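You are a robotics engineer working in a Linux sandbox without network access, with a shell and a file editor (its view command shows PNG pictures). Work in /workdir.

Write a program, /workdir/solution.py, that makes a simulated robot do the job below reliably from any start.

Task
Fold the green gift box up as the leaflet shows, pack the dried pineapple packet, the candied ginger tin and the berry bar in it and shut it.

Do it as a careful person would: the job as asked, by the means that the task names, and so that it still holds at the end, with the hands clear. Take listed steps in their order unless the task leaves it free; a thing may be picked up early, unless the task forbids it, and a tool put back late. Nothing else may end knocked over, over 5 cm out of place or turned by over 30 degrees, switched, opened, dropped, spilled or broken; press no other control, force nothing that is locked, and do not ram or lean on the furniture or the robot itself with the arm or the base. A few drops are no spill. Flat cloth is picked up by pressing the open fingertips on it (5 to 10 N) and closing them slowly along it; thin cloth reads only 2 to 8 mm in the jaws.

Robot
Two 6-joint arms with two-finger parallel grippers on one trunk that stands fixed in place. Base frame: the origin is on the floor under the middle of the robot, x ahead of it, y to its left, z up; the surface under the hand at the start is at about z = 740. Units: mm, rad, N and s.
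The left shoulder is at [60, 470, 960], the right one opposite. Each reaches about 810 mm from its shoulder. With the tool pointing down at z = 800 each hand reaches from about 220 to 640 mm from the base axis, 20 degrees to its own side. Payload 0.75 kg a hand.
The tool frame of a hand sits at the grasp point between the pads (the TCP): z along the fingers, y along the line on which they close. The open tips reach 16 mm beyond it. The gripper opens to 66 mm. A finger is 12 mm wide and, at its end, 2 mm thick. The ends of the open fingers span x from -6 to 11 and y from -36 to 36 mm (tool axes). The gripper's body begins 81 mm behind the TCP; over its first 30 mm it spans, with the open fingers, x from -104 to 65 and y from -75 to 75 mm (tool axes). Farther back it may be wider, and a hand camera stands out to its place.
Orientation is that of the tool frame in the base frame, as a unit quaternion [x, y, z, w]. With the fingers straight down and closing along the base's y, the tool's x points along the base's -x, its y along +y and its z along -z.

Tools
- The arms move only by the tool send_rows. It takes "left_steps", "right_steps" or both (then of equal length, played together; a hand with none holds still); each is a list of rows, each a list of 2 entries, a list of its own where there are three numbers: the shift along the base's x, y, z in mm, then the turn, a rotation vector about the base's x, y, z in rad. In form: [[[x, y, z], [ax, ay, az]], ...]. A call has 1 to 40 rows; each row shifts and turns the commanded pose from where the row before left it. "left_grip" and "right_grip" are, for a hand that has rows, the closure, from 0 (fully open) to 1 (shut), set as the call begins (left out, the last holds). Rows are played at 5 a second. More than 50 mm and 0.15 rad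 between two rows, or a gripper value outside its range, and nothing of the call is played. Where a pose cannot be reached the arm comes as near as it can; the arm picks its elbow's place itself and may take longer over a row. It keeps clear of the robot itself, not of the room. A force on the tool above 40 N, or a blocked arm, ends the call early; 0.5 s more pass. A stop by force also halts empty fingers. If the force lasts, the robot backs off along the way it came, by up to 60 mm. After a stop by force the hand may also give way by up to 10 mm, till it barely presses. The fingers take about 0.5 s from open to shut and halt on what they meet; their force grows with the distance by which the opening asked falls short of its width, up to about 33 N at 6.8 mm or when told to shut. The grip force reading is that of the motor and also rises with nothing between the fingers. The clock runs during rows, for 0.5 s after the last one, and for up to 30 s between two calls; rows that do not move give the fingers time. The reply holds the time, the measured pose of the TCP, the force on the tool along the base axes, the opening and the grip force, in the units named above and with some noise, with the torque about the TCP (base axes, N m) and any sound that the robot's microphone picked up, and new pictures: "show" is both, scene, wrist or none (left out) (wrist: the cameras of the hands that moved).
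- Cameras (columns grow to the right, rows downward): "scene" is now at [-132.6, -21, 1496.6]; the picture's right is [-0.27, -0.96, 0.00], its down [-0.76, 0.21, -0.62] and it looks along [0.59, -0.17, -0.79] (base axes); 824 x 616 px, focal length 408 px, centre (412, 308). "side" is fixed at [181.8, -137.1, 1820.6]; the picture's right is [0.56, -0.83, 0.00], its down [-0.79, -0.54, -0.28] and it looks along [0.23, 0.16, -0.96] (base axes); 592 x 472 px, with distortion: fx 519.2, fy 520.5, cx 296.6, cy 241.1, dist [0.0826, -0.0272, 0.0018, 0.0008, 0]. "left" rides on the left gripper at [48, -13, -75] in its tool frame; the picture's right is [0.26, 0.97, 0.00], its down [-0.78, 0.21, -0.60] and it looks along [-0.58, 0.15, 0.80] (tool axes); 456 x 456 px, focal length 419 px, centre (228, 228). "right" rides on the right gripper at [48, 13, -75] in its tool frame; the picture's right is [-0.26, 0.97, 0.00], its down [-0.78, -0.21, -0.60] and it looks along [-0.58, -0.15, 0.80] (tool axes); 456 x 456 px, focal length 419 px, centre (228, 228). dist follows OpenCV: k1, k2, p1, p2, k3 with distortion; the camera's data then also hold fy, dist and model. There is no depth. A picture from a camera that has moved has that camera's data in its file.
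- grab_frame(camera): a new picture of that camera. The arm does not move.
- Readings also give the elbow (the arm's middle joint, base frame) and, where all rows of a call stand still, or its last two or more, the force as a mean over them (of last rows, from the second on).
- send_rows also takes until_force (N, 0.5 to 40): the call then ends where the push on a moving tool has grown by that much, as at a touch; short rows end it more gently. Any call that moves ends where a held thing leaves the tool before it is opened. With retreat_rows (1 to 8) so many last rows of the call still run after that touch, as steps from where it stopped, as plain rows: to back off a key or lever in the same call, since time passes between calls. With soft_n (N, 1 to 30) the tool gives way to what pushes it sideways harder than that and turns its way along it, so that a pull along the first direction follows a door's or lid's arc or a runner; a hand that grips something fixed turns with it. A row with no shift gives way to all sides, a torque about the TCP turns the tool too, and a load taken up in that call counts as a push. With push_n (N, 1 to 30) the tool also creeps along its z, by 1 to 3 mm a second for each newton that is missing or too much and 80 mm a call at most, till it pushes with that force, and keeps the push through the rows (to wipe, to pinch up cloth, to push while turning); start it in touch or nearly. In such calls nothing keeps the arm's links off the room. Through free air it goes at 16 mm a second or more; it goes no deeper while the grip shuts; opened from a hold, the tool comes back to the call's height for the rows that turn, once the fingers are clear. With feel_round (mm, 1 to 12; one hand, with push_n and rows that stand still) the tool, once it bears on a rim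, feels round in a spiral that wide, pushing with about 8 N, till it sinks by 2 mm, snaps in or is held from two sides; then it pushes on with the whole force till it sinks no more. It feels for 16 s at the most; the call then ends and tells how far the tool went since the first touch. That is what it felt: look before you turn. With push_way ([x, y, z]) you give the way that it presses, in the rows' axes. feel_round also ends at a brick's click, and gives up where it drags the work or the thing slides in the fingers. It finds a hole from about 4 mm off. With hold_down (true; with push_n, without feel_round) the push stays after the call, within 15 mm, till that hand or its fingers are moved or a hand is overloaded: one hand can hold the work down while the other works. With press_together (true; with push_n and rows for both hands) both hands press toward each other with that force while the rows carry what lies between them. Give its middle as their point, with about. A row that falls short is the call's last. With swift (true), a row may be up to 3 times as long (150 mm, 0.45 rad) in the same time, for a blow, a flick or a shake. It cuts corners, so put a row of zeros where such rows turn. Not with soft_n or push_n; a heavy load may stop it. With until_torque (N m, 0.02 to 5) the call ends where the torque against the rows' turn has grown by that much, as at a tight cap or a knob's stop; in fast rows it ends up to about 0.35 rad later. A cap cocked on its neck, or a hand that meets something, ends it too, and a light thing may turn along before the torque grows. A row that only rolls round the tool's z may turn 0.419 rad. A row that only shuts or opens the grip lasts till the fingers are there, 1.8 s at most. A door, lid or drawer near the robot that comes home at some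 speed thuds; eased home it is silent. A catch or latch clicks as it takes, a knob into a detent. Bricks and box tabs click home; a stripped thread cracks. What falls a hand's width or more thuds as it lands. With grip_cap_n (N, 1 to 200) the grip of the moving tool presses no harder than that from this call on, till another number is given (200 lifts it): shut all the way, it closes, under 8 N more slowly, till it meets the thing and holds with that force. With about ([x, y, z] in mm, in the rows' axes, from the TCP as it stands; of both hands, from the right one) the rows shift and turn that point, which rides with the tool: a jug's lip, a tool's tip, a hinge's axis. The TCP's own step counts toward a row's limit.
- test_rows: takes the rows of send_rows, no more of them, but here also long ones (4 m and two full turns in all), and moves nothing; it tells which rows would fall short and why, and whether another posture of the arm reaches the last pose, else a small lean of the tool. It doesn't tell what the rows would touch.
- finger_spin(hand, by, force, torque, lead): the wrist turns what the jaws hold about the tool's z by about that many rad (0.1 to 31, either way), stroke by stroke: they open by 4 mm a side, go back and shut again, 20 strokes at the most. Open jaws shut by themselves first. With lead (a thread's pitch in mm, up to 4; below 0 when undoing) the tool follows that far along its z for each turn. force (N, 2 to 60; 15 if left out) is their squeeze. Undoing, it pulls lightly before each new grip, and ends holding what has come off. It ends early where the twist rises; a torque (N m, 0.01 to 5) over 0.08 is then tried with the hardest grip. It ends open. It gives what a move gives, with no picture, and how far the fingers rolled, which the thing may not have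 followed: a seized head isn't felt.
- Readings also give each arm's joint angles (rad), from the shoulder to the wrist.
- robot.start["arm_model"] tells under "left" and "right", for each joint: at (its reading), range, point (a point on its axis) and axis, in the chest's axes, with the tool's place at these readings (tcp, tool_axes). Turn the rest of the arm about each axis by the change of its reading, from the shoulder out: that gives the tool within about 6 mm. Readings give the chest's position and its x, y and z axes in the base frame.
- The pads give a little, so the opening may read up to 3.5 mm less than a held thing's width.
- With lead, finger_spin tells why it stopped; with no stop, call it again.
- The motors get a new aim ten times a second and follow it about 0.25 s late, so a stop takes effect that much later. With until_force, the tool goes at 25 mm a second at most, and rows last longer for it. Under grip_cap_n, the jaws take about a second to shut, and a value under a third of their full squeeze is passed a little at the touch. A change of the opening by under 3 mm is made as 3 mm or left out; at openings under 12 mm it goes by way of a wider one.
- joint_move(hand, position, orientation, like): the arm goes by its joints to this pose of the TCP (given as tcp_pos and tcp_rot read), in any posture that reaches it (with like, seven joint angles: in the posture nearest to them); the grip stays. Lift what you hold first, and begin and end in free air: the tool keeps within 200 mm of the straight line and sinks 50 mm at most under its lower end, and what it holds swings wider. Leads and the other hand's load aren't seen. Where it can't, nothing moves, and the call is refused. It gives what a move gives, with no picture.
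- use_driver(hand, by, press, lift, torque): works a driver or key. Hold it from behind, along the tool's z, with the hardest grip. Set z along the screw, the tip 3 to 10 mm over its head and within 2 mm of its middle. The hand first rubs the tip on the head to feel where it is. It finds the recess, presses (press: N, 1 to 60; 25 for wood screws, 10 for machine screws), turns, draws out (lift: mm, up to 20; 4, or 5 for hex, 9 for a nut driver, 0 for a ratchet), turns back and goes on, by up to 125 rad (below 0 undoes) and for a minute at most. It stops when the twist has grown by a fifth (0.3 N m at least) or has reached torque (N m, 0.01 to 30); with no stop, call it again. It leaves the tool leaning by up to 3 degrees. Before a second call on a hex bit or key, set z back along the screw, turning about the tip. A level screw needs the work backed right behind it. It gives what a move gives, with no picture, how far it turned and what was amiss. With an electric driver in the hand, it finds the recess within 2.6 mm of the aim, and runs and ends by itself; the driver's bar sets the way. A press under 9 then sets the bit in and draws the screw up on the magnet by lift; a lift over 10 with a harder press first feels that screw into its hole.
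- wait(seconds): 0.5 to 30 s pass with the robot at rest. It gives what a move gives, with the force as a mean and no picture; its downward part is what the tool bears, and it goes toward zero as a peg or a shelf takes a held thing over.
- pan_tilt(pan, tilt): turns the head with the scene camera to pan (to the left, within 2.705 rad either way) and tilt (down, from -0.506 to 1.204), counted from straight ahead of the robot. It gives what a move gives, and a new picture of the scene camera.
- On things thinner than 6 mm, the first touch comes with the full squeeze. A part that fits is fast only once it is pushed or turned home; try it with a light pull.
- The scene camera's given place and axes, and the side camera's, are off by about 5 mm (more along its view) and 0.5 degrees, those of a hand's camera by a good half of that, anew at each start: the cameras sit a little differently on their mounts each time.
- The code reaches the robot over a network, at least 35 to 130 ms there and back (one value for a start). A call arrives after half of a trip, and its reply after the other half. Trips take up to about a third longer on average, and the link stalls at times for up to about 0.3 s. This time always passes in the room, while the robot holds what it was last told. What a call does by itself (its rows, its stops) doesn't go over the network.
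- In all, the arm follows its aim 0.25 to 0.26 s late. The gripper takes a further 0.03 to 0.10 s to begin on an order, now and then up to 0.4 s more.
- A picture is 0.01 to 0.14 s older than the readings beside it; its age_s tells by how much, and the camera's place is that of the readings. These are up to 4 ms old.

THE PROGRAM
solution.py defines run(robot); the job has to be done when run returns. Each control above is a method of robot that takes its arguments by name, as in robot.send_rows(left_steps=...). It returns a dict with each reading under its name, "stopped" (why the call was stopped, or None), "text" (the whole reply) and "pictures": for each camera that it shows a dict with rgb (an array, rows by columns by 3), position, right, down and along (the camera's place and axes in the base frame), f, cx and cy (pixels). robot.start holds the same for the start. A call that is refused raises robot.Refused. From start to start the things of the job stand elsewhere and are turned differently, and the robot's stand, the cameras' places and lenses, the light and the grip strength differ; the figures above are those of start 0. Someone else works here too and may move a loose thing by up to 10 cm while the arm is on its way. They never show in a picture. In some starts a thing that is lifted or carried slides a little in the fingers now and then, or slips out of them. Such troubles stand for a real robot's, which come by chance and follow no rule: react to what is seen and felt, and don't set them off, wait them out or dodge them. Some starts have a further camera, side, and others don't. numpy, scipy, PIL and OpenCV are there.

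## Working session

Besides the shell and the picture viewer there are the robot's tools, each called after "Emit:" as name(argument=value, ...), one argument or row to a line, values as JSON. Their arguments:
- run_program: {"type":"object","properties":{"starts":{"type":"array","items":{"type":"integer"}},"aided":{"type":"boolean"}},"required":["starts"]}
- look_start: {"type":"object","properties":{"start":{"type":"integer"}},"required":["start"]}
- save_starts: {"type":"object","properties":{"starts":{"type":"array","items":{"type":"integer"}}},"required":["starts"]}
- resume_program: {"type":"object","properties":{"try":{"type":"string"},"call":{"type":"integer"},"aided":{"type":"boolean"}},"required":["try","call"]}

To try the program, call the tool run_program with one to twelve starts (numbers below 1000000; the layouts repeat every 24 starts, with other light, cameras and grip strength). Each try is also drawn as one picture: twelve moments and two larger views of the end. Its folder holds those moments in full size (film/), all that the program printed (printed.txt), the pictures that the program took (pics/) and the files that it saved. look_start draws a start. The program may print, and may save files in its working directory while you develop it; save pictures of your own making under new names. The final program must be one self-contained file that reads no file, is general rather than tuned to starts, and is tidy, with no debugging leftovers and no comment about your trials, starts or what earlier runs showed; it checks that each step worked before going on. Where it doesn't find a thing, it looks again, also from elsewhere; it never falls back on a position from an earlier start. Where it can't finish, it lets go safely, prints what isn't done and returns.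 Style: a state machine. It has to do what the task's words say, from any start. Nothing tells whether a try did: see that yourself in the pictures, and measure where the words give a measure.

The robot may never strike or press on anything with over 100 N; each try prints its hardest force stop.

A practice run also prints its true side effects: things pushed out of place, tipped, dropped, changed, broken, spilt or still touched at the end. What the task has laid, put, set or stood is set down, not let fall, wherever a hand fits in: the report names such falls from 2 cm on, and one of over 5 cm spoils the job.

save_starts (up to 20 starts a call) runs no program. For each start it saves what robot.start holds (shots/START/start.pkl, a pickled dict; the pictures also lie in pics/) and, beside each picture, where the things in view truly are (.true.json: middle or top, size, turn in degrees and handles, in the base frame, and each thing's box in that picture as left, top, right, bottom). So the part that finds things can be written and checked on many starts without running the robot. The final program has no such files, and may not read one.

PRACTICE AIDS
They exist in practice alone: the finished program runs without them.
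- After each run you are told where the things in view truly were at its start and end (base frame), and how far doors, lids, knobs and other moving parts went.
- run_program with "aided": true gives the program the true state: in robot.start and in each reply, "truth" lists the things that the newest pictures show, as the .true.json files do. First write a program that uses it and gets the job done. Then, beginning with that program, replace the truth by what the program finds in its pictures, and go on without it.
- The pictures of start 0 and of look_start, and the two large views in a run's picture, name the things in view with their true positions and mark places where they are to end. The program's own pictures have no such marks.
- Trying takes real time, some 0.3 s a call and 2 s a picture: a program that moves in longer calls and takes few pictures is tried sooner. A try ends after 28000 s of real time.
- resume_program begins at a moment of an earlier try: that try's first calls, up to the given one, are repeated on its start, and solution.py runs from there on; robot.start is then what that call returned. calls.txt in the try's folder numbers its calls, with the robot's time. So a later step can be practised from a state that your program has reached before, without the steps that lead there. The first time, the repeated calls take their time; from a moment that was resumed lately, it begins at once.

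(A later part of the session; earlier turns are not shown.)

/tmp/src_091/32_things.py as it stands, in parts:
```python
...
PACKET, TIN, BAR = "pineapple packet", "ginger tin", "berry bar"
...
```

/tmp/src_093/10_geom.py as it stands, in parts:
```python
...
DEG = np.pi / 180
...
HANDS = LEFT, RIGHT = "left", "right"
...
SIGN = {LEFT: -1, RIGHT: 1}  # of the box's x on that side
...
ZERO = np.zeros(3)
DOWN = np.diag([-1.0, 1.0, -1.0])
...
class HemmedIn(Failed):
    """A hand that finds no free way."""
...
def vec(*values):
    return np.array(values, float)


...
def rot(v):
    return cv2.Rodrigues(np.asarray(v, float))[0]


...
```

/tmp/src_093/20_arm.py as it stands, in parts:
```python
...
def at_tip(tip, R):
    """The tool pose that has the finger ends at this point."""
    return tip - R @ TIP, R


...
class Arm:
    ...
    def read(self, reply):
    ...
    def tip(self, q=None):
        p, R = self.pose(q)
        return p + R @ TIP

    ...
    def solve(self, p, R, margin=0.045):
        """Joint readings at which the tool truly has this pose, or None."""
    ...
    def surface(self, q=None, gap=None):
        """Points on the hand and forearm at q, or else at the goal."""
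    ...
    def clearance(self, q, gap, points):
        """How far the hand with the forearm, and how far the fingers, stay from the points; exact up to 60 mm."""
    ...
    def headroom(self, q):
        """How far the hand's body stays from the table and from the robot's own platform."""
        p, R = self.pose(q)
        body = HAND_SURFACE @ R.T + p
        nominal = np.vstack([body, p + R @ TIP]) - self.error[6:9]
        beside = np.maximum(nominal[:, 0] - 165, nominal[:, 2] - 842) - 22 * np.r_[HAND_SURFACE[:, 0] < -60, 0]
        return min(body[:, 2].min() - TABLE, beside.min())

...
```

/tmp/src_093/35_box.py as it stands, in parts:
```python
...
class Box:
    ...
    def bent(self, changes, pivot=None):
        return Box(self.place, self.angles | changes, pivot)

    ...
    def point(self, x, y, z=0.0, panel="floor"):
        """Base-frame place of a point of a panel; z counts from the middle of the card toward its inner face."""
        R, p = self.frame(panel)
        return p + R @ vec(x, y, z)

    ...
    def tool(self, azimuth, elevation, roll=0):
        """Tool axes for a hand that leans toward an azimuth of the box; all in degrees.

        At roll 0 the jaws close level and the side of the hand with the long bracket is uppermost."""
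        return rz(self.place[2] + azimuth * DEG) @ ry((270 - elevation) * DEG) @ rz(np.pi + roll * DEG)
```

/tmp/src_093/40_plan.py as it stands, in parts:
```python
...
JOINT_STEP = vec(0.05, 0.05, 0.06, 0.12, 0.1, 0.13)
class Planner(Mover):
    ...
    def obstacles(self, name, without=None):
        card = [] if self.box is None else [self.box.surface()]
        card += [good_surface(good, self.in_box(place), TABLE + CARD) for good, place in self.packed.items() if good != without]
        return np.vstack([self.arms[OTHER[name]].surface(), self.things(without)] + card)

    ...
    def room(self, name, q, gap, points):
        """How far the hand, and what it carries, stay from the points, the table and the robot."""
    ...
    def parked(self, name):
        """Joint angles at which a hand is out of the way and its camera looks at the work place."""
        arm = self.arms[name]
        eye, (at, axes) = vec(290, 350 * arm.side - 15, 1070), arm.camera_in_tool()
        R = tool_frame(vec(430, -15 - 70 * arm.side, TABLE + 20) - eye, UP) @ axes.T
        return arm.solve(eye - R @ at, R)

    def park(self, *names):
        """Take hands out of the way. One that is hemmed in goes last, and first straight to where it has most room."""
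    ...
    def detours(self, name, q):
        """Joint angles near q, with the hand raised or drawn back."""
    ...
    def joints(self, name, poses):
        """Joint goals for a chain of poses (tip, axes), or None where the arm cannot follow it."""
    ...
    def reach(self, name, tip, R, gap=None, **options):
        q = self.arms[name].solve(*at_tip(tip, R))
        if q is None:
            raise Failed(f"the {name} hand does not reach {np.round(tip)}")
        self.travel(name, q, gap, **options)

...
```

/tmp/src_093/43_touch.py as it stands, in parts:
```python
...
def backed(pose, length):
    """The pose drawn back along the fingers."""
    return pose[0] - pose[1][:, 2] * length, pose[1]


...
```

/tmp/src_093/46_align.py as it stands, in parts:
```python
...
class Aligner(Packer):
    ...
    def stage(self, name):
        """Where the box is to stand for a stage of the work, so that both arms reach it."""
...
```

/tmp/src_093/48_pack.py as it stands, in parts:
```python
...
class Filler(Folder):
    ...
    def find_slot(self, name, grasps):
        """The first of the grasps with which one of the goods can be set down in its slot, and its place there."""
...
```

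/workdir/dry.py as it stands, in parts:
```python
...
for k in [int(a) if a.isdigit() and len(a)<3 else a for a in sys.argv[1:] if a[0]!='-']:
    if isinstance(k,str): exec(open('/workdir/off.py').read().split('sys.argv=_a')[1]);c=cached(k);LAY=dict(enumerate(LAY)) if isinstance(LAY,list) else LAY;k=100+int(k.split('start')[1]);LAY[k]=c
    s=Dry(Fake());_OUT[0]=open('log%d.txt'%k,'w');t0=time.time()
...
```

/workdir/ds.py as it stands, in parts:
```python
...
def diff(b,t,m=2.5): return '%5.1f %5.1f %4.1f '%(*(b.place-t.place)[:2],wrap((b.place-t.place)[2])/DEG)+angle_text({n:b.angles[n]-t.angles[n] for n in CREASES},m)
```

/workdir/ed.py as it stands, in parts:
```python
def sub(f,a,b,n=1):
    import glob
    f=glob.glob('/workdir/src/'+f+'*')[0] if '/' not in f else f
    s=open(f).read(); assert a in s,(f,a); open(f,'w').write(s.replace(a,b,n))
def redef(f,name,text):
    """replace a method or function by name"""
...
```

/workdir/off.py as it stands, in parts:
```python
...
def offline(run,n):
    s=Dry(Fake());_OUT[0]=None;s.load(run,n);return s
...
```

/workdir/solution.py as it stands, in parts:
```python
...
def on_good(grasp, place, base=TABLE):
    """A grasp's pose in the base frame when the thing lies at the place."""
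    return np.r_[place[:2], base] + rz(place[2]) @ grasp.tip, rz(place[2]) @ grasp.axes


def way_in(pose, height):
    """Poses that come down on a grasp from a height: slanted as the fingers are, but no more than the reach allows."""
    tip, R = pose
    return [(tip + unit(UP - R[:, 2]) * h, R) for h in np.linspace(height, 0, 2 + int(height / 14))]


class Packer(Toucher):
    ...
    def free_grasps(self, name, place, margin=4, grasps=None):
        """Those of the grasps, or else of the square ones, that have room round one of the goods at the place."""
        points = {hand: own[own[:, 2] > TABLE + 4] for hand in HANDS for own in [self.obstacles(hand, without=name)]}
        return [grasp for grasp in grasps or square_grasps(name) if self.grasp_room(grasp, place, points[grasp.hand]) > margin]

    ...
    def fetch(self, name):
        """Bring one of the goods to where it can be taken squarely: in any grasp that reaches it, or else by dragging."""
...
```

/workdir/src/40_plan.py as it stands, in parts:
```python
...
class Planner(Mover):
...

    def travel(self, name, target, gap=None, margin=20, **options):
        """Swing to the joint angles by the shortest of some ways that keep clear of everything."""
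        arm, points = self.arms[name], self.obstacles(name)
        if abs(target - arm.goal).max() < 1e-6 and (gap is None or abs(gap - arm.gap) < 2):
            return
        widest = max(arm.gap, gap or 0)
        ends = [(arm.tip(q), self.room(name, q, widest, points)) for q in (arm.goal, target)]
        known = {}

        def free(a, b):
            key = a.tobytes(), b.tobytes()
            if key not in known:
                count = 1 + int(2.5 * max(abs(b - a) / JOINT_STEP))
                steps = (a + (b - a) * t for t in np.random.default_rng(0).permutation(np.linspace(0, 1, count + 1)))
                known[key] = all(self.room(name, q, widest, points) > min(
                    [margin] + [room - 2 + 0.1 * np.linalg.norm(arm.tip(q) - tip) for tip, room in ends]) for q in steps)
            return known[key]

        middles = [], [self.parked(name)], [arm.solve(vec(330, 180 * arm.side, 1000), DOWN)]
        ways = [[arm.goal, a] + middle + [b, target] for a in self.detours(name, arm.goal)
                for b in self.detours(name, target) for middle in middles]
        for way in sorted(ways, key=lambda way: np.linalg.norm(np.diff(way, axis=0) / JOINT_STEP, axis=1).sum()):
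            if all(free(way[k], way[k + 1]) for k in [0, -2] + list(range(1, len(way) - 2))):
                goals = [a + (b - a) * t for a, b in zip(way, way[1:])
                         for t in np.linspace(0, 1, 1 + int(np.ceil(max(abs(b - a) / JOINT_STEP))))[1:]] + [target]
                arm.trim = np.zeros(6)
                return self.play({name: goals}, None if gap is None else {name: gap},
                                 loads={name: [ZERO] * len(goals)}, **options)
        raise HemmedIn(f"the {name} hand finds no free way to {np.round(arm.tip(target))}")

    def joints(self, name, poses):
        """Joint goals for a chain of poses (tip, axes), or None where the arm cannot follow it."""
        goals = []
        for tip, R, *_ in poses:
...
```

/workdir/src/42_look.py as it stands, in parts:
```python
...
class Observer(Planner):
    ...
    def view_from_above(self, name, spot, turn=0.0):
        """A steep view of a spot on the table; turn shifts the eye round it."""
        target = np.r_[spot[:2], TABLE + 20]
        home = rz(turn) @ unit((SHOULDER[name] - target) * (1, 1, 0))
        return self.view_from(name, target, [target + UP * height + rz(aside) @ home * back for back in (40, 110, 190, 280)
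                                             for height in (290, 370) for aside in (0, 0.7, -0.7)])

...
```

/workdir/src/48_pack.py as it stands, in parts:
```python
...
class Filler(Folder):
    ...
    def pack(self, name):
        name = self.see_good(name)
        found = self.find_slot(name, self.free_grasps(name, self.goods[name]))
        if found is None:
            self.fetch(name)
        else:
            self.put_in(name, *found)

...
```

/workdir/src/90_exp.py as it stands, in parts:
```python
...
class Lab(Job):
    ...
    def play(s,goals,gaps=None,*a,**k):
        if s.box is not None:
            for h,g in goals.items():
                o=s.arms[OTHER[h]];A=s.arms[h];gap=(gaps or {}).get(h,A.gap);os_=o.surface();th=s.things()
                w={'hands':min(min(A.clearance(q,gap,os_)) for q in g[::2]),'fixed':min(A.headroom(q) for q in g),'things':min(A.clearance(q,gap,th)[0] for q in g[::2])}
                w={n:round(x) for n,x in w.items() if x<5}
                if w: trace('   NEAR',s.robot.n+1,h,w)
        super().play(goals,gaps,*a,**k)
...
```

```bash
cd /workdir; cat src/00_dev.py src/10_geom.py src/90_exp.py; cat ed.py; cat dryall.sh; ls runs | tail -15; ls runs/094_start119 | head -40; ls runs/094_start119/state* runs/094_start106/state* 2>/dev/null | tr '\n' ' '
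```

```text
import pickle, sys, time, json
import numpy as np
np.set_printoptions(precision=2,suppress=True,linewidth=200)
_OUT=[None]
def trace(*a):
    if _OUT[0] is None: print(*a)
    else: print(*[round(float(x),2) if isinstance(x,(float,np.floating)) else x for x in a],file=_OUT[0],flush=True)
import collections
import contextlib
import functools
import itertools

import numpy as np
import cv2
from scipy.ndimage import map_coordinates
from scipy.optimize import least_squares
from scipy.spatial import ConvexHull, cKDTree
from scipy.spatial.distance import cdist
from scipy.spatial.transform import Rotation

DEG = np.pi / 180
TABLE = 740.0
HANDS = LEFT, RIGHT = "left", "right"
OTHER = {LEFT: RIGHT, RIGHT: LEFT}
SIGN = {LEFT: -1, RIGHT: 1}  # of the box's x on that side
UP = np.array([0.0, 0.0, 1.0])
ZERO = np.zeros(3)
DOWN = np.diag([-1.0, 1.0, -1.0])


class Failed(Exception):
    """A step of the job that cannot be completed."""


class Stopped(Failed):
    """A move that ended early."""


class HemmedIn(Failed):
    """A hand that finds no free way."""


# ---------------------------------------------------------------- geometry

def vec(*values):
    return np.array(values, float)


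def unit(v):
    v = np.asarray(v, float)
    return v / np.linalg.norm(v)


def rot(v):
    return cv2.Rodrigues(np.asarray(v, float))[0]


def rotvec(R):
    return Rotation.from_matrix(R).as_rotvec()


def rx(a):
    c, s = np.cos(a), np.sin(a)
    return np.array([[1, 0, 0], [0, c, -s], [0, s, c]])


def ry(a):
    c, s = np.cos(a), np.sin(a)
    return np.array([[c, 0, s], [0, 1, 0], [-s, 0, c]])


def rz(a):
    c, s = np.cos(a), np.sin(a)
    return np.array([[c, -s, 0], [s, c, 0], [0, 0, 1]])


def wrap(a):
    return (a + np.pi) % (2 * np.pi) - np.pi


def tool_frame(along, closing):
    """Tool axes with the fingers along one direction and the jaws closing near another."""
    z = unit(along)
    y = unit(np.asarray(closing, float) - z * np.dot(closing, z))
    return np.column_stack([np.cross(y, z), y, z])



# ---- experiment helpers
import traceback, os
TRUE={'front wall':'front','back wall':'back','lid':'lid','tuck flap':'tuck'}
SHORT={'front':'F','back':'B','lid':'Lid','tuck':'Tk'}
for s_ in HANDS:
    for a_,b_,c_ in (('front ear','front ear','FE'),('back ear','back ear','BE'),('outer wall','outer','O'),('wall top','top','T'),('inner wall','inner','I'),('lid wing','wing','W')):
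        TRUE[s_+' '+a_]=s_+' '+b_;SHORT[s_+' '+b_]=s_[0]+c_
def angle_text(A,m=1.5): return ' '.join('%s=%.0f'%(SHORT[n],A[n]) for n in CREASES if abs(A.get(n,0))>m)
def truth_text(r):
    T=r.get('truth',[])
    return ' '.join(['~%d,%d,%d/%d/%d'%(*t['centre'],t['yaw'],t['tilt']) for t in T if t['name']=='green gift box']+[angle_text({TRUE[t['name'][15:]]:t['now'] for t in T if t['name'].startswith('green gift box') and 'now' in t})])
def good_name(n): return next((g for g,k in ((PACKET,'pineapple'),(TIN,'ginger'),(BAR,'berry')) if k in n),None)
class Spy:
    def __init__(s,robot): s.robot=robot; s.start=robot.start; s.Refused=robot.Refused; s.n=0; s.last=robot.start; s.keys=set(robot.start)|{'left_mean force','right_mean force'}; s.true={t['name']:t for t in robot.start.get('truth',[])}; s.job=None
    def __getattr__(s,name):
        f=getattr(s.robot,name)
        def call(**k):
            r=f(**k); s.last=r; s.n+=1
            for t in r.get('truth',[]): s.true[t['name']]=t
            for line in r['text'].split('\n'):
                if line.split(':')[0] not in s.keys and 'joints allow' not in line and 'stops so far' not in line and name!='grab_frame': trace('   TEXT',s.n,line[:160])
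            if name=='send_rows' and s.job is not None:
                j=s.job
                for h in HANDS:
                    if h+'_steps' in k:
                        a=j.arms[h];a.read(r);B=(lambda p:np.round(j.box.local(p)+(0,0,CARD/2),1)) if j.box is not None else np.round
                        print(s.n,[f.name for f in traceback.extract_stack()[:-1] if f.name not in('send','play','stroke','go','call','wrapped','run','exp','<module>')][-3:],h[0],B(a.tip(a.goal)),'is',B(a.tip()),'gap',a.gap,'F',np.round(rz(-j.box.place[2])@a.force) if j.box is not None else '',truth_text(r),file=j.detail,flush=True)
            return r
        return call
STEPS='scoop_wing raise_wing crease_front raise_back raise_front shift_by_front fold_ear crease_side fold_side press_side shift_by_wall pack reseat raise_lid fold_wing fold_tuck shut_lid press_lid drag_blank make_room fetch drag_good free_hands calibrate_arm'.split()
def logged(n):
    def wrapped(s,*a,**k):
        if n!='make_room': trace('STEP',n,*[x for x in a if isinstance(x,str)],'call',s.robot.n)
        s.step=n+' '+' '.join(x for x in a if isinstance(x,str));s.stale=True
        try: return getattr(super(Lab,s),n)(*a,**k)
        except Failed as e:
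            trace('FAILED',e,[f.name for f in traceback.extract_tb(e.__traceback__)][1:]);s.fails+=1
            if s.fails>s.max_fails: raise KeyboardInterrupt
            raise
        except Exception as e:
            trace('BUG',repr(e),[(f.name,f.lineno) for f in traceback.extract_tb(e.__traceback__)]);raise KeyboardInterrupt
    return wrapped
class Lab(Job):
    max_fails=3;until=None;use_truth=True
    def __init__(s,robot):
        _OUT[0]=open('out.txt','w');s.detail=open('detail.txt','w'); super().__init__(Spy(robot)); s.robot.job=s; s.shots=[];s.pics={}; s.gauge=None; s.step='';s.stale=True;s.fails=0;s.k=0
    def play(s,goals,gaps=None,*a,**k):
        if s.box is not None:
            for h,g in goals.items():
                o=s.arms[OTHER[h]];A=s.arms[h];gap=(gaps or {}).get(h,A.gap);os_=o.surface();th=s.things()
                w={'hands':min(min(A.clearance(q,gap,os_)) for q in g[::2]),'fixed':min(A.headroom(q) for q in g),'things':min(A.clearance(q,gap,th)[0] for q in g[::2])}
                w={n:round(x) for n,x in w.items() if x<5}
                if w: trace('   NEAR',s.robot.n+1,h,w)
        super().play(goals,gaps,*a,**k)
    def true_place(s):
        t=s.robot.true['green gift box'];return vec(t['centre'][0],t['centre'][1],t['yaw']*DEG)
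    def true_box(s):
        return Box(s.true_place()+s.gauge,{TRUE[n[15:]]:t['now'] for n,t in s.robot.true.items() if n.startswith('green gift box') and 'now' in t})
    def true_goods(s):
        return {good_name(n):np.r_[np.array(t['centre'][:2])+s.gauge[:2],t['centre'][2],t.get('yaw',0),t.get('tilt',0)] for n,t in s.robot.true.items() if good_name(n) and 'centre' in t}
    def see_blank(s):
        v=super().see_blank()
        if 'green gift box' in s.robot.true:
            s.gauge=s.box.place-s.true_place();s.gauge[2]=wrap(s.gauge[2]);trace('blank',s.box.place[:2],round(s.box.place[2]/DEG,1),'gauge',s.gauge[:2],round(s.gauge[2]/DEG,1))
        return v
    def align(s):
        """align"""
        if s.box is not None and s.bench is not None: s.keep()
        return super().align()
    def see_good(s,name):
        name=super().see_good(name);p=s.goods[name];trace('  good',name,p[:2],round(p[2]/DEG),'true',s.true_goods().get(KIND[name]) if s.gauge is not None else '');return name
    def record(s,kind,pics,guess,before):
        (lambda d:pickle.dump(d,open('shot_%d.pkl'%s.robot.n,'wb')))(dict(kind=kind,step=s.step,n=s.robot.n,pics={c:pics[c] for c in ('scene',LEFT,RIGHT) if c in pics},true=dict(s.robot.true),gauge=s.gauge,guess=(guess.place,guess.angles),before=(before.place,before.angles),locked=set(s.locked),fit=(s.box.place,s.box.angles),arms={h:dict(a.__dict__) for h,a in s.arms.items()},goods=dict(s.goods),packed=dict(s.packed)))
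    def look(s):
        if s.reply is s.seen_after: return s.box.angles
        guess,before=s.box,s.seen_box;s.pics={}
        try: super().look()
        finally: s.record('look',s.pics,guess,before);s.pics={}
        extra=''
        if 'truth' in s.robot.last:
            t=s.true_box();A=lambda b:{n:b.angles[n]+b.angles[PANELS[n][0]] if 'inner' in n else b.angles[n] for n in CREASES if 'top' not in n}
            big={n:A(s.box)[n]-A(t)[n] for n in A(t)};d=s.box.place-t.place
            if np.hypot(*d[:2])>2.5 or abs(wrap(d[2]))>1.5*DEG or max(map(abs,big.values()))>5: extra='ERR %.1f %.1f %.1f '%(*d[:2],wrap(d[2])/DEG)+angle_text(big,4)
        trace('LOOK',s.box.place[:2].round(),round(s.box.place[2]/DEG),angle_text(s.box.angles,4),extra,*['%s:%s'%(g[:3],np.round(np.r_[to_local(p[:2],s.box.place),p[2:]])) for g,p in s.true_goods().items() if g in map(KIND.get,s.packed)])
        s.keep()
        if s.until and s.until(s): raise KeyboardInterrupt
        return s.box.angles
    def scene(s):
        v=super().scene();s.pics['scene']=v.picture;return v
    def hand_view(s,name,picture=None):
        v=super().hand_view(name,picture);s.pics.setdefault(name,v.picture);return v
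    def keep(s):
        d={k:v for k,v in s.__dict__.items() if k in('goods','packed','gauge','locked','clicks','unsure','gains')}
        pickle.dump(dict(d=d,arms={h:dict(a.__dict__) for h,a in s.arms.items()},box=(s.box.place,s.box.angles),n=s.robot.n,true=s.robot.true),open('state_%d.pkl'%s.robot.n,'wb'))
        if not os.path.exists('bench.pkl'): pickle.dump(s.bench.__dict__,open('bench.pkl','wb'));trace('holder',s.bench.find_holder(),'true',[t['centre'] for n,t in s.robot.true.items() if 'basil' in n])
    def load(s,run,n):
        d=pickle.load(open('/workdir/runs/%s/state_%d.pkl'%(run,n),'rb'));s.gains={c:np.ones(3) for c in ('scene',)+HANDS};s.__dict__.update(d['d']);s.box=s.seen_box=Box(*d['box']);s.seen_scene=s.scene();s.seen_after=s.reply;s.robot.n=d['n'];s.robot.true=d['true'];s.stale=False
        s.bench=Bench.__new__(Bench);s.bench.__dict__.update(pickle.load(open('/workdir/runs/%s/bench.pkl'%run,'rb')))
        for h in HANDS: s.arms[h].__dict__.update(d['arms'][h])
    def run_from(s,state):
        s.survey=state;s.run()
    def snap(s,tag,cams=('scene',)):
        for c in cams:
            p=s.robot.grab_frame(camera=c)['pictures'][c];im=p['rgb'][...,::-1]
            if c in('scene','side'):
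                u,v=np.int32(View(p).project(s.box.point(0,30,30)));im=cv2.copyMakeBorder(im,200,200,200,200,0)[v+200-114:v+200+114,u+200-114:u+200+114];im=cv2.resize(im,None,fx=2,fy=2,interpolation=cv2.INTER_CUBIC)
            cv2.imwrite('s%02d_%s.png'%(s.k,tag),cv2.convertScaleAbs(im,alpha=1.35));s.k+=1
for n_ in STEPS: setattr(Lab,n_,logged(n_))
def run(robot):
    if 'left' not in robot.start.get('pictures',{}) or 'right' not in robot.start['pictures']:
        st=pickle.load(open('/workdir/shots/12/start.pkl','rb'));robot.start.update({k:v for k,v in st.items() if k not in robot.start or k=='pictures'})
    s=Lab(robot);t0=time.time()
    try: exp(s)
    except (Exception,KeyboardInterrupt):
        e=sys.exc_info();trace('ABORT',repr(e[1])[:200],[(f.name,f.lineno) for f in traceback.extract_tb(e[2])][1:] if e[0] is not KeyboardInterrupt else '')
    trace('END calls',s.robot.n,'real',round(time.time()-t0),'cpu',round(time.process_time()),'MB',__import__('resource').getrusage(0).ru_maxrss//1024)

def sub(f,a,b,n=1):
    import glob
    f=glob.glob('/workdir/src/'+f+'*')[0] if '/' not in f else f
    s=open(f).read(); assert a in s,(f,a); open(f,'w').write(s.replace(a,b,n))
def redef(f,name,text):
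    """replace a method or function by name"""
    import glob,re
    f=glob.glob('/workdir/src/'+f+'*')[0];L=open(f).read().split('\n')
    i=next(k for k,l in enumerate(L) if re.match(r'\s*def %s\('%name,l));ind=len(L[i])-len(L[i].lstrip())
    j=next((k for k in range(i+1,len(L)) if L[k].strip() and len(L[k])-len(L[k].lstrip())<=ind),len(L))
    while not L[j-1].strip(): j-=1
    new=text.strip('\n').split('\n') if text.strip() else []
    if not new and j<len(L) and not L[j].strip(): j+=1
    open(f,'w').write('\n'.join(L[:i]+new+L[j:]))
#!/bin/bash
cd /workdir; A=(${@:-$(seq 0 23)}); n=${#A[@]}
OMP_NUM_THREADS=1 python3 dry.py -m ${A[@]:0:n/2} > /tmp/d1.txt 2>&1 &
OMP_NUM_THREADS=1 python3 dry.py -m ${A[@]:n/2} > /tmp/d2.txt 2>&1; wait; cat /tmp/d1.txt /tmp/d2.txt | cut -c1-220
092_start7
092_start9
093_start94
094_start104
094_start105
094_start106
094_start107
094_start108
094_start109
094_start110
094_start113
094_start114
094_start115
094_start117
094_start119
bench.pkl
calls.txt
detail.txt
film
film.png
out.txt
pics
printed.txt
shot_127.pkl
shot_146.pkl
shot_163.pkl
shot_178.pkl
shot_201.pkl
shot_220.pkl
shot_236.pkl
shot_259.pkl
shot_274.pkl
shot_290.pkl
shot_312.pkl
shot_336.pkl
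shot_357.pkl
shot_380.pkl
shot_397.pkl
shot_435.pkl
shot_452.pkl
shot_488.pkl
shot_495.pkl
shot_512.pkl
shot_532.pkl
shot_557.pkl
shot_579.pkl
shot_584.pkl
shot_604.pkl
shot_623.pkl
shot_654.pkl
shot_683.pkl
shot_712.pkl
shot_748.pkl
shot_765.pkl
shot_784.pkl
runs/094_start106/state_101.pkl runs/094_start106/state_131.pkl runs/094_start106/state_148.pkl runs/094_start106/state_165.pkl runs/094_start106/state_180.pkl runs/094_start106/state_205.pkl runs/094_start106/state_227.pkl runs/094_start106/state_242.pkl runs/094_start106/state_259.pkl runs/094_start106/state_281.pkl runs/094_start106/state_302.pkl runs/094_start106/state_324.pkl runs/094_start106/state_346.pkl runs/094_start106/state_361.pkl runs/094_start106/state_38.pkl runs/094_start106/state_399.pkl runs/094_start106/state_414.pkl runs/094_start106/state_450.pkl runs/094_start106/state_459.pkl runs/094_start106/state_477.pkl runs/094_start106/state_500.pkl runs/094_start106/state_507.pkl runs/094_start106/state_514.pkl runs/094_start106/state_52.pkl runs/094_start106/state_521.pkl runs/094_start106/state_538.pkl runs/094_start106/state_543.pkl runs/094_start106/state_550.pkl runs/094_start106/state_557.pkl runs/094_start106/state_575.pkl runs/094_start106/state_580.pkl runs/094_start106/state_587.pkl runs/094_start106/state_71.pkl runs/094_start106/state_87.pkl runs/094_start119/state_127.pkl runs/094_start119/state_146.pkl runs/094_start119/state_163.pkl runs/094_start119/state_178.pkl runs/094_start119/state_201.pkl runs/094_start119/state_220.pkl runs/094_start119/state_236.pkl runs/094_start119/state_259.pkl runs/094_start119/state_274.pkl runs/094_start119/state_290.pkl runs/094_start119/state_312.pkl runs/094_start119/state_336.pkl runs/094_start119/state_357.pkl runs/094_start119/state_380.pkl runs/094_start119/state_397.pkl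 runs/094_start119/state_435.pkl runs/094_start119/state_452.pkl runs/094_start119/state_48.pkl runs/094_start119/state_488.pkl runs/094_start119/state_495.pkl runs/094_start119/state_512.pkl runs/094_start119/state_532.pkl runs/094_start119/state_557.pkl runs/094_start119/state_579.pkl runs/094_start119/state_584.pkl runs/094_start119/state_604.pkl runs/094_start119/state_623.pkl runs/094_start119/state_64.pkl runs/094_start119/state_654.pkl runs/094_start119/state_683.pkl runs/094_start119/state_712.pkl runs/094_start119/state_73.pkl runs/094_start119/state_748.pkl runs/094_start119/state_765.pkl runs/094_start119/state_784.pkl runs/094_start119/state_815.pkl runs/094_start119/state_85.pkl runs/094_start119/state_97.pkl 
```

```bash
cd /workdir; tail -40 runs/094_start119/out.txt | cut -c1-260; echo; grep -n "hold_rim" runs/094_start119/detail.txt | cut -c1-260; echo; tail -32 runs/094_start106/out.txt | cut -c1-260
```

```text
STEP shut_lid call 712
  agreement [1.   0.99 0.96]
LOOK [396.  38.] -92 F=92 B=90 Lid=30 Tk=65 lFE=90 lBE=90 lW=86 lO=91 lT=90 lI=90 rFE=90 rBE=90 rW=87 rO=89 rT=90 rI=90  pin:[  6.  -1. 755. -95.   0.] gin:[ 50.   4. 755.  43.   0.] ber:[-39.   2. 752. -92.   0.]
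STEP shift_by_wall lid call 748
   TEXT 755 stopped in row 4 (right hand): the force on the tool passed its limit at 40 N (the readings are from after the stop); the commanded pose is now the measured one
FAILED a move fell short: stopped in row 4 (right hand): the force on the tool passed its limit at 40 N (the readings are from after the stop); the commanded pose is now the measured one ['shift_by_wall', 'hold_wall', 'take', 'grip', 'send']
STEP free_hands call 757
  agreement [1.   0.99 0.92]
LOOK [399.  36.] -106 F=89 B=90 Lid=22 Tk=74 lFE=90 lBE=90 lW=85 lO=91 lT=90 lI=90 rFE=90 rBE=90 rW=84 rO=88 rT=90 rI=90  pin:[   5.  -13.  755. -108.    0.] gin:[ 52. -28. 755.  39.   0.] ber:[ -34.  -13.  752. -106.    0.]
STEP shift_by_wall lid call 765
  take right 5.6
  agreement [1.   0.97 0.94]
LOOK [372.  25.] -95 F=90 B=89 Lid=20 Tk=70 lFE=90 lBE=90 lW=86 lO=91 lT=90 lI=90 rFE=90 rBE=90 rW=86 rO=89 rT=90 rI=90  pin:[  4. -13. 755. -96.   0.] gin:[ 45. -29. 755.  69.   0.] ber:[-32. -12. 752. -98.   0.]
STEP shut_lid call 784
FAILED the left hand is held up ['shut_lid', 'track']
STEP free_hands call 804
  agreement [1.   0.99 0.99]
LOOK [373.  37.] -94 F=89 B=89 Lid=76 Tk=104 lFE=90 lBE=90 lW=88 lO=90 lT=90 lI=90 rFE=90 rBE=90 rW=90 rO=89 rT=90 rI=90  pin:[  4. -13. 755. -95.   0.] gin:[ 46. -28. 755.  69.   0.] ber:[-30. -11. 752. -97.   0.]
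STEP shift_by_wall lid call 815
FAILED the box is out of reach ['shift_by_wall']
STEP free_hands call 815
STEP shift_by_wall lid call 815
FAILED the box is out of reach ['shift_by_wall']
STEP free_hands call 815
STEP shift_by_wall lid call 815
FAILED the box is out of reach ['shift_by_wall']
STEP free_hands call 815
STEP shift_by_wall lid call 815
FAILED the box is out of reach ['shift_by_wall']
STEP free_hands call 815
STEP shift_by_wall lid call 815
FAILED the box is out of reach ['shift_by_wall']
STEP free_hands call 815
STEP shift_by_wall lid call 815
FAILED the box is out of reach ['shift_by_wall']
STEP free_hands call 815
STEP shift_by_wall lid call 815
FAILED the box is out of reach ['shift_by_wall']
ABORT KeyboardInterrupt() 
END calls 815 real 1387 cpu 170 MB 247

539:713 ['hold_rim', 'reach', 'travel'] r [98.9  5.  65.2] is [100.4   6.5  62. ] gap 6.8 F [ 2. -2.  1.] ~370,30,741/-90/0 F=90 B=89 Lid=-19 Tk=72 lT=90 rFE=89 rBE=89 rW=87 rO=90 rT=95 rI=84
540:715 ['shut_lid', 'hold_rim', 'slide'] r [87.6  5.  53.9] is [88.7  6.  50. ] gap 6.8 F [ 2. -2.  1.] ~370,30,741/-90/0 F=90 B=89 Lid=-19 Tk=72 lT=90 rFE=89 rBE=89 rW=87 rO=90 rT=95 rI=84
541:716 ['shut_lid', 'hold_rim', 'settle'] r [87.6  5.  53.9] is [88.3  5.4 52.7] gap 6.8 F [-1.  0. -3.] ~370,30,741/-90/0 F=90 B=89 Lid=-19 Tk=72 lT=90 rFE=89 rBE=89 rW=87 rO=90 rT=95 rI=84
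542:717 ['shut_lid', 'hold_rim', 'settle'] r [87.6  5.  53.9] is [87.2  6.6 55.7] gap 6.8 F [-1.  2. -2.] ~370,30,741/-90/0 F=90 B=89 Lid=-19 Tk=72 lT=90 rFE=89 rBE=89 rW=87 rO=90 rT=95 rI=84
543:718 ['shut_lid', 'hold_rim', 'settle'] r [87.6  5.  53.9] is [86.9  2.7 53.4] gap 6.8 F [ 0.  0. -0.] ~370,30,741/-90/0 F=90 B=89 Lid=-19 Tk=72 lT=90 rFE=89 rBE=89 rW=87 rO=90 rT=95 rI=84
544:719 ['lid', 'shut_lid', 'hold_rim'] r [83.4  5.  49.6] is [ 83.7 -15.4  31.8] gap 5.2 F [0. 0. 2.] ~369,37,741/-91/0 F=90 B=89 Lid=-19 Tk=72 lI=89 rFE=89 rBE=89 rW=87 rO=90 rT=95 rI=84
597:785 ['hold_rim', 'reach', 'travel'] r [98.9  5.  65.2] is [100.8   4.7  64. ] gap 5.6 F [ 2. -3.  1.] ~366,29,741/-94/0 F=89 B=90 Lid=20 Tk=69 lW=86 lT=90 rFE=89 rW=87 rO=90 rT=94 rI=85
598:787 ['shut_lid', 'hold_rim', 'slide'] r [87.6  5.  53.9] is [88.4  4.7 53.4] gap 5.6 F [ 1. -2.  2.] ~366,29,741/-94/0 F=89 B=90 Lid=20 Tk=69 lW=86 lT=90 rFE=89 rW=87 rO=90 rT=94 rI=85
599:788 ['lid', 'shut_lid', 'hold_rim'] r [83.4  5.  49.6] is [84.9  3.8 48.5] gap 7.6 F [ 1.  2. 17.] ~366,29,741/-95/0 F=89 B=90 Lid=20 Tk=69 lW=86 lI=89 rFE=90 rW=87 rO=90 rT=96 rI=83

LOOK [386.   8.] -151 F=92 B=88 Lid=-78 lFE=90 lBE=90 lO=87 lT=90 lI=90 rFE=90 rBE=90 rW=54 rO=89 rT=90 rI=90  pin:[  3.   1. 755.  29.   0.]
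  good ginger tin [513.5 185.2] 0 true [ 514.92  184.7   753.   -106.      0.  ]
STEP pack ginger tin call 552
  good ginger tin [513.5 185.2] 0 true [ 514.92  184.7   753.   -106.      0.  ]
FAILED the left hand finds no free way to [514. 185. 795.] ['pack', 'put_in', 'pick', 'reach', 'travel']
STEP free_hands call 553
  agreement [0.99 0.99 0.98]
LOOK [386.   7.] -151 F=91 B=89 Lid=-78 lFE=90 lBE=90 lO=87 lT=90 lI=90 rFE=90 rBE=90 rW=54 rO=89 rT=90 rI=90  pin:[  3.   0. 755.  29.   0.]
  good ginger tin [514.3 185.2] 0 true [ 514.92  184.7   753.   -106.      0.  ]
STEP shift_by_wall fill call 559
  take right 5.6
  agreement [0.99 0.99 0.97]
LOOK [385.   8.] -151 F=92 B=88 Lid=-78 lFE=90 lBE=90 lO=87 lT=90 lI=90 rFE=90 rBE=90 rW=54 rO=90 rT=90 rI=90  pin:[  2.   0. 755.  28.   0.]
STEP pack ginger tin call 575
  good ginger tin [513.5 185.2] 0 true [ 514.92  184.7   753.   -106.      0.  ]
FAILED the left hand finds no free way to [514. 185. 795.] ['pack', 'put_in', 'pick', 'reach', 'travel']
STEP free_hands call 576
  agreement [0.99 0.99 0.97]
LOOK [385.   8.] -151 F=92 B=88 Lid=-78 lFE=90 lBE=90 lO=87 lT=90 lI=90 rFE=90 rBE=90 rW=54 rO=89 rT=90 rI=90  pin:[  2.   0. 755.  28.   0.]
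  good ginger tin [514.3 185.2] 0 true [ 514.92  184.7   753.   -106.      0.  ]
STEP pack ginger tin call 582
  good ginger tin [514.3 186. ] 0 true [ 514.92  184.7   753.   -106.      0.  ]
FAILED the left hand finds no free way to [514. 186. 795.] ['pack', 'put_in', 'pick', 'reach', 'travel']
STEP free_hands call 583
  agreement [0.99 0.99 0.97]
LOOK [385.   8.] -150 F=92 B=88 Lid=-78 lFE=90 lBE=90 lO=87 lT=90 lI=90 rFE=90 rBE=90 rW=54 rO=89 rT=90 rI=90  pin:[  2.   0. 755.  28.   0.]
  good ginger tin [514.3 185.2] 0 true [ 514.92  184.7   753.   -106.      0.  ]
STEP pack ginger tin call 589
  good ginger tin [513.5 185.2] 0 true [ 514.92  184.7   753.   -106.      0.  ]
FAILED the left hand finds no free way to [514. 185. 795.] ['pack', 'put_in', 'pick', 'reach', 'travel']
ABORT KeyboardInterrupt() 
END calls 590 real 1146 cpu 165 MB 241
```

```bash
cd /workdir; cat off.py; cat src/35_box.py
```

```text
# offline Lab from a saved state
import sys,os,pickle,time
_a=sys.argv;sys.argv=['x'];exec(open('/workdir/dry.py').read().split('find_good=lambda')[0]);sys.argv=_a
def offline(run,n):
    s=Dry(Fake());_OUT[0]=None;s.load(run,n);return s
def benchmap(s,extra=None):
    b=s.bench;im=np.full((400,760,3),255,np.uint8)
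    P=lambda p:np.int32(np.column_stack([(560-p[:,1])*.62,(780-p[:,0])*.62]))
    for (u,v),z in zip(P(b.points),b.points[:,2]): cv2.circle(im,(u,v),2,[int(max(0,220-(z-740)*1.5))]*3,-1)
    for n in PANELS: cv2.polylines(im,[P(s.box.outline(n))],True,(0,150,0))
    for n,c in ((PACKET,(220,180,0)),(TIN,(255,100,0)),(BAR,(200,0,100))):
        if n in s.goods: cv2.fillPoly(im,[P(to_table(SHAPE[n],s.goods[n]))],c)
    if extra is not None:
        for u,v in P(extra): cv2.circle(im,(u,v),1,(0,0,255),-1)
    cv2.line(im,P(vec(b.near_edge,500)[None])[0],P(vec(b.near_edge,-500)[None])[0],(0,0,0));return im
import json
def load_pic(path):
    d=json.load(open(path[:-4]+'.json'));d['rgb']=cv2.imread(path)[...,::-1].copy();return d
def survey_views(run):
    n=min(int(f.split('_')[-1][:-4]) for f in glob.glob('/workdir/runs/%s/state_*'%run));s=offline(run,n);V=[]
    for f in sorted(glob.glob('/workdir/runs/%s/pics/*.png'%run)):
        k,c=os.path.basename(f)[:-4].split('_')
        if 0<int(k)<=n+12 and c!='side':
            p=load_pic(f);V.append(View(p,None if c=='scene' else s.arms[c].camera(p),s.gains[c]))
    return s,V

# ---------------------------------------------------------------- the box as hinged panels

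def mirrored(half):
    return np.vstack([half, (np.array(half) * (-1, 1))[::-1]])


def make_panels():
    """For each panel: its parent, a point on its crease, the way from the crease to its free edge, its outline."""
    front = [(0.1, -90.2), (5.9, -92), (9.3, -95.4), (11.2, -101), (83.5, -101), (83.5, -50.6)]
    tuck = [(73.3, 200.7), (73.2, 224.3), (71.4, 231.8), (66.9, 238.4), (60.6, 242.9), (52.9, 245)]
    ear = np.array([(83, 52), (125.1, 52), (130.2, 57.4), (130.2, 83.5), (105.4, 98), (83, 99.6)])
    wing = [(76.5, 101.6), (90.6, 107.1), (100.6, 115.8), (111.2, 130.4), (119.2, 145.2), (119.2, 181.2), (76.5, 196.2)]
    panels = {"floor": (None, (0, 50.6), (0, 1), mirrored([(85.2, -50.6), (85.2, 50.6)])),
              "front": ("floor", (0, -50.6), (0, -1), mirrored(front)),
              "back": ("floor", (0, 50.6), (0, 1), mirrored([(83.5, 50.6), (83.5, 101.4)])),
              "lid": ("back", (0, 101.4), (0, 1), mirrored([(77, 101.4), (77, 200.7)])),
              "tuck": ("lid", (0, 200.7), (0, 1), mirrored(tuck))}
    for side, s in (("left", -1), ("right", 1)):
        for name, parent, x, outline in (
                ("front ear", "front", 83, ear * (1, -1)), ("back ear", "back", 83, ear), ("wing", "lid", 76.5, wing),
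                ("outer", "floor", 85.2, [(85.2, -52), (135.8, -52), (135.8, 52), (85.2, 52)]),
                ("top", side + " outer", 135.8, [(135.8, -49), (140.9, -48.7), (140.9, 48.7), (135.8, 49)]),
                ("inner", side + " top", 140.9, [(140.9, -48.7), (189, -45.8), (189, 45.8), (140.9, 48.7)])):
            panels[f"{side} {name}"] = (parent, (s * x, 0), (s, 0), np.array(outline) * (s, 1))
    return panels


PANELS = make_panels()
CREASES = [name for name in PANELS if name != "floor"]


def spread_over(outline, step=7.0):
    """Points all over a flat outline."""
    grid = np.mgrid[-200:200:step, -110:250:step].reshape(2, -1).T
    inside = [point for point in grid if cv2.pointPolygonTest(np.float32(outline), tuple(point), False) > 0]
    return np.vstack(inside + [along_polygon(outline, step / 2)[0]])


PANEL_POINTS = {name: spread_over(panel[3]) for name, panel in PANELS.items()}


class Box:
    """The box's place (x, y, yaw) on the table and the angles of its creases in degrees."""

    def __init__(self, place, angles=None, pivot=None):
        self.place = np.array(place, float)
        self.angles = {name: 0.0 for name in PANELS} | (angles or {})
        self.pivot = pivot  # the panel that lies on the table if the floor does not
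        self.frames = {}

    def bent(self, changes, pivot=None):
        return Box(self.place, self.angles | changes, pivot)

    def moved(self, place):
        return Box(place, self.angles)

    def bending(self, *keys, step=7):
        """The shapes on the way from this one through keys of crease angles."""
        shapes = [self]
        for key in keys:
            last = shapes[-1]
            count = 1 + int(max(abs(angle - last.angles[name]) for name, angle in key.items()) / step)
            shapes += [last.bent({name: last.angles[name] + (angle - last.angles[name]) * t for name, angle in key.items()},
                                 self.pivot) for t in np.arange(1, count + 1) / count]
        return shapes

    def sliding(self, place):
        """The box at places on the way to another one."""
        change = np.r_[place[:2] - self.place[:2], wrap(place[2] - self.place[2])]
        count = 2 + int(max(np.linalg.norm(change[:2]) / 8, abs(change[2]) / 0.06))
        return [self.moved(self.place + change * t) for t in np.linspace(0, 1, count)]

    def frame(self, panel="floor"):
        """Turn and shift that take a panel's points from the flat blank to where they are now."""
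        if panel not in self.frames:
            if panel == "floor":
                R, p = rz(self.place[2]), np.r_[self.place[:2], TABLE + CARD / 2]
                hinged, angle = self.pivot or "floor", -self.angles[self.pivot or "floor"]
            else:
                (R, p), hinged, angle = self.frame(PANELS[panel][0]), panel, self.angles[panel]
            _, crease, outward, _ = PANELS[hinged]
            fold, pivot = rot(vec(outward[1], -outward[0], 0) * angle * DEG), vec(*crease, 0)
            self.frames[panel] = R @ fold, p + R @ (pivot - fold @ pivot)
        return self.frames[panel]

    def point(self, x, y, z=0.0, panel="floor"):
        """Base-frame place of a point of a panel; z counts from the middle of the card toward its inner face."""
        R, p = self.frame(panel)
        return p + R @ vec(x, y, z)

    def way(self, x, y, z=0.0, panel="floor"):
        return self.frame(panel)[0] @ vec(x, y, z)

    def local(self, point):
        R, p = self.frame()
        return (point - p) @ R

    def outline(self, panel):
        R, p = self.frame(panel)
        return p + PANELS[panel][3] @ R[:, :2].T

    def surface(self, panels=PANELS):
        frames = {name: self.frame(name) for name in panels}
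        return np.vstack([p + PANEL_POINTS[name] @ R[:, :2].T for name, (R, p) in frames.items()])

    def raised(self):
        """Points on the card that stands off the table."""
        points = self.surface()
        return points[points[:, 2] > TABLE + 6]

    def pinch(self, panel, x, y, axis, depth, flip):
        """Pose (tip, axes) of jaws on a panel: the fingers point along the axis, and end this deep beyond (x, y)."""
        R = tool_frame(self.way(*axis, 0, panel), flip * self.way(0, 0, 1, panel))
        return self.point(x, y, 0, panel) + R[:, 2] * depth, R

    def tool(self, azimuth, elevation, roll=0):
        """Tool axes for a hand that leans toward an azimuth of the box; all in degrees.

        At roll 0 the jaws close level and the side of the hand with the long bracket is uppermost."""
        return rz(self.place[2] + azimuth * DEG) @ ry((270 - elevation) * DEG) @ rz(np.pi + roll * DEG)
```

```bash
cd /workdir; cat > /tmp/t106.py <<'E'
exec(open('/workdir/off.py').read())
s=offline('094_start106',550)
name=TIN
print(s.goods,s.packed)
s.park(*HANDS)
try: s.view_from_above(LEFT,s.goods[name])
except Exception as e: print('view',repr(e))
arm=s.arms[LEFT];print('q',arm.goal,'gap',arm.gap)
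gr=s.free_grasps(name,s.goods[name]);print(len(gr))
g,pl=s.find_slot(name,gr);print(g,pl)
down=way_in(on_good(g,s.goods[name]),40)
pts=s.obstacles(LEFT)
q=arm.solve(*at_tip(*down[0]));print('target',q,'room',s.room(LEFT,q,66,pts),s.room(LEFT,q,g.gap,pts),arm.clearance(q,66,pts),arm.headroom(q))
for d in s.detours(LEFT,q): print(arm.tip(d),s.room(LEFT,d,66,pts))
try: s.reach(LEFT,*down[0],g.gap);print('ok')
except Failed as e: print(e)
E
python3 /tmp/t106.py 2>&1 | tail -30
```

```text
{'berry bar': array([480.7 , 122.4 ,   3.67]), 'ginger tin': array([513.5, 185.2,   0. ])} {'pineapple packet': array([ 3.98,  0.16, -0.  ])}
q [-0.58 -0.24  2.02 -0.21  1.09  0.94] gap 65.6
42
Grasp(hand='left', tip=array([ 0.,  0., 15.]), axes=array([[-0.71, -0.71,  0.  ],
       [-0.71,  0.71,  0.  ],
       [ 0.  ,  0.  , -1.  ]]), gap=np.float64(62.0)) [48.    2.   -0.79]
target [-0.57  0.83  1.1   0.02  1.18 -1.42] room 12.223277823670779 12.223277823670779 (np.float64(12.567471093683352), np.float64(12.223277823670779)) 149.20000000000005
[513.5 185.2 795. ] 12.223277823670779
[513.5 185.2 830. ] 14.483829938609828
[513.5 185.2 875. ] 29.071277823670734
[513.5 185.2 935. ] 47.791277823670804
[513.5 185.2 830. ] 14.483829938609828
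[513.5 185.2 875. ] 29.071277823670734
[513.5 185.2 935. ] 47.791277823670804
[492.47 198.26 819.75] 0.0
[465.44 215.04 851.57] 28.76854249492372
[429.4  237.42 893.99] 56.41340628989282
[387.35 263.53 943.49] 60.7
[488.75 185.2  819.75] 0.0
[456.93 185.2  851.57] 28.768542494924084
[414.51 185.2  893.99] 60.7
[365.01 185.2  943.49] 60.7
ok
```

```bash
cd /workdir; cat > /tmp/e1.py <<'E'
exec(open('/workdir/ed.py').read())
redef('40','travel','''
    def travel(self, name, target, gap=None, margin=20, **options):
        """Swing to the joint angles by the shortest of some ways that keep clear of everything, widely if there is one."""
        arm, points = self.arms[name], self.obstacles(name)
        if abs(target - arm.goal).max() < 1e-6 and (gap is None or abs(gap - arm.gap) < 2):
            return
        widest = max(arm.gap, gap or 0)
        ends = [(arm.tip(q), self.room(name, q, widest, points)) for q in (arm.goal, target)]
        known = {}

        def free(a, b, least, widening):
            """Near its ends a way may be as narrow as they are."""
            key = a.tobytes(), b.tobytes(), least
            if key not in known:
                count = 1 + int(2.5 * max(abs(b - a) / JOINT_STEP))
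                steps = (a + (b - a) * t for t in np.random.default_rng(0).permutation(np.linspace(0, 1, count + 1)))
                known[key] = all(self.room(name, q, widest, points) > min(
                    [least] + [room - 2 + widening * np.linalg.norm(arm.tip(q) - tip) for tip, room in ends]) for q in steps)
            return known[key]

        middles = [], [self.parked(name)], [arm.solve(vec(330, 180 * arm.side, 1000), DOWN)]
        ways = [[arm.goal, a] + middle + [b, target] for a in self.detours(name, arm.goal)
                for b in self.detours(name, target) for middle in middles]
        ways.sort(key=lambda way: np.linalg.norm(np.diff(way, axis=0) / JOINT_STEP, axis=1).sum())
        for width, way in itertools.product(((margin, 0.1), (margin - 6, 0.02)), ways):
            if all(free(way[k], way[k + 1], *width) for k in [0, -2] + list(range(1, len(way) - 2))):
                goals = [a + (b - a) * t for a, b in zip(way, way[1:])
                         for t in np.linspace(0, 1, 1 + int(np.ceil(max(abs(b - a) / JOINT_STEP))))[1:]] + [target]
                arm.trim = np.zeros(6)
                return self.play({name: goals}, None if gap is None else {name: gap},
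                                 loads={name: [ZERO] * len(goals)}, **options)
        raise HemmedIn(f"the {name} hand finds no free way to {np.round(arm.tip(target))}")
''')
sub('48','''        found = self.find_slot(name, self.free_grasps(name, self.goods[name]))
        if found is None:
            self.fetch(name)''','''        found = self.find_slot(name, self.free_grasps(name, self.goods[name]))
        if found is None:
            self.fetch(name)''')
E
python3 /tmp/e1.py; cat > /tmp/t119.py <<'E'
exec(open('/workdir/off.py').read())
s=offline('094_start119',748)
print(s.box.place,s.stage('lid'))
base=s.box
def on_wall(box,name,lean,y,z):
    g = SIGN[name]
    return box.point(g * 82.6, y, z), rot(box.way(1, 0) * lean * DEG) @ box.tool(90 - 90 * g, 90, 90 * g)
for lid in (-78,-19,5,15,22,30,40,50):
    box=base.bent({'lid':lid})
    L=box.surface(("lid", "tuck", "left wing", "right wing"));F=box.surface(('front',))
    out=[]
    for lean,y,z in ((15,-5,31),(0,-5,31),(30,-5,31),(45,8,31),(45,-18,31),(15,-25,36),(30,-18,36),(30,-25,38),(45,-5,36),(45,-12,39),(55,0,38),(55,12,36),(65,10,39),(65,20,39)):
        p=on_wall(box,RIGHT,lean,y,z);g=s.joints(RIGHT,[backed(p,38),p])
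        if g is None: out.append('%d,%d,%d:-'%(lean,y,z));continue
        a=s.arms[RIGHT]
        out.append('%d,%d,%d:%d/%d'%(lean,y,z,min(min(a.clearance(q,24,L)) for q in g),min(min(a.clearance(q,24,F)) for q in g)))
    print(lid,' '.join(out))
E
python3 /tmp/t119.py
```

```text
[396.17  38.02  -1.61] [375.16  24.22  -1.57]
-78 15,-5,31:49/25 0,-5,31:21/33 30,-5,31:53/14 45,8,31:41/10 45,-18,31:60/-4 15,-25,36:60/9 30,-18,36:60/8 30,-25,38:60/4 45,-5,36:51/7 45,-12,39:56/5 55,0,38:43/3 55,12,36:34/6 65,10,39:31/-2 65,20,39:24/0
-19 15,-5,31:0/25 0,-5,31:0/33 30,-5,31:13/14 45,8,31:35/10 45,-18,31:58/-4 15,-25,36:2/9 30,-18,36:24/8 30,-25,38:31/4 45,-5,36:44/7 45,-12,39:49/5 55,0,38:40/3 55,12,36:31/6 65,10,39:30/-2 65,20,39:23/0
5 15,-5,31:0/25 0,-5,31:-6/33 30,-5,31:0/14 45,8,31:0/10 45,-18,31:16/-4 15,-25,36:0/9 30,-18,36:0/8 30,-25,38:1/4 45,-5,36:10/7 45,-12,39:17/5 55,0,38:25/3 55,12,36:14/6 65,10,39:23/-2 65,20,39:16/0
15 15,-5,31:-11/25 0,-5,31:-11/33 30,-5,31:0/14 45,8,31:0/10 45,-18,31:10/-4 15,-25,36:0/9 30,-18,36:0/8 30,-25,38:1/4 45,-5,36:4/7 45,-12,39:11/5 55,0,38:15/3 55,12,36:5/6 65,10,39:17/-2 65,20,39:10/0
22 15,-5,31:-12/25 0,-5,31:-11/33 30,-5,31:0/14 45,8,31:0/10 45,-18,31:8/-4 15,-25,36:-5/9 30,-18,36:0/8 30,-25,38:2/4 45,-5,36:2/7 45,-12,39:9/5 55,0,38:11/3 55,12,36:1/6 65,10,39:10/-2 65,20,39:7/0
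30 15,-5,31:-12/25 0,-5,31:-11/33 30,-5,31:-10/14 45,8,31:0/10 45,-18,31:8/-4 15,-25,36:-10/9 30,-18,36:-1/8 30,-25,38:-4/4 45,-5,36:2/7 45,-12,39:8/5 55,0,38:8/3 55,12,36:0/6 65,10,39:8/-2 65,20,39:1/0
40 15,-5,31:-9/25 0,-5,31:-11/33 30,-5,31:-10/14 45,8,31:-10/10 45,-18,31:-1/-4 15,-25,36:-11/9 30,-18,36:-11/8 30,-25,38:-13/4 45,-5,36:-6/7 45,-12,39:-10/5 55,0,38:-4/3 55,12,36:-1/6 65,10,39:4/-2 65,20,39:0/0
50 15,-5,31:-12/25 0,-5,31:-12/33 30,-5,31:-12/14 45,8,31:-9/10 45,-18,31:-12/-4 15,-25,36:-12/9 30,-18,36:-11/8 30,-25,38:-12/4 45,-5,36:-12/7 45,-12,39:-12/5 55,0,38:-11/3 55,12,36:-10/6 65,10,39:-6/-2 65,20,39:-9/0
```

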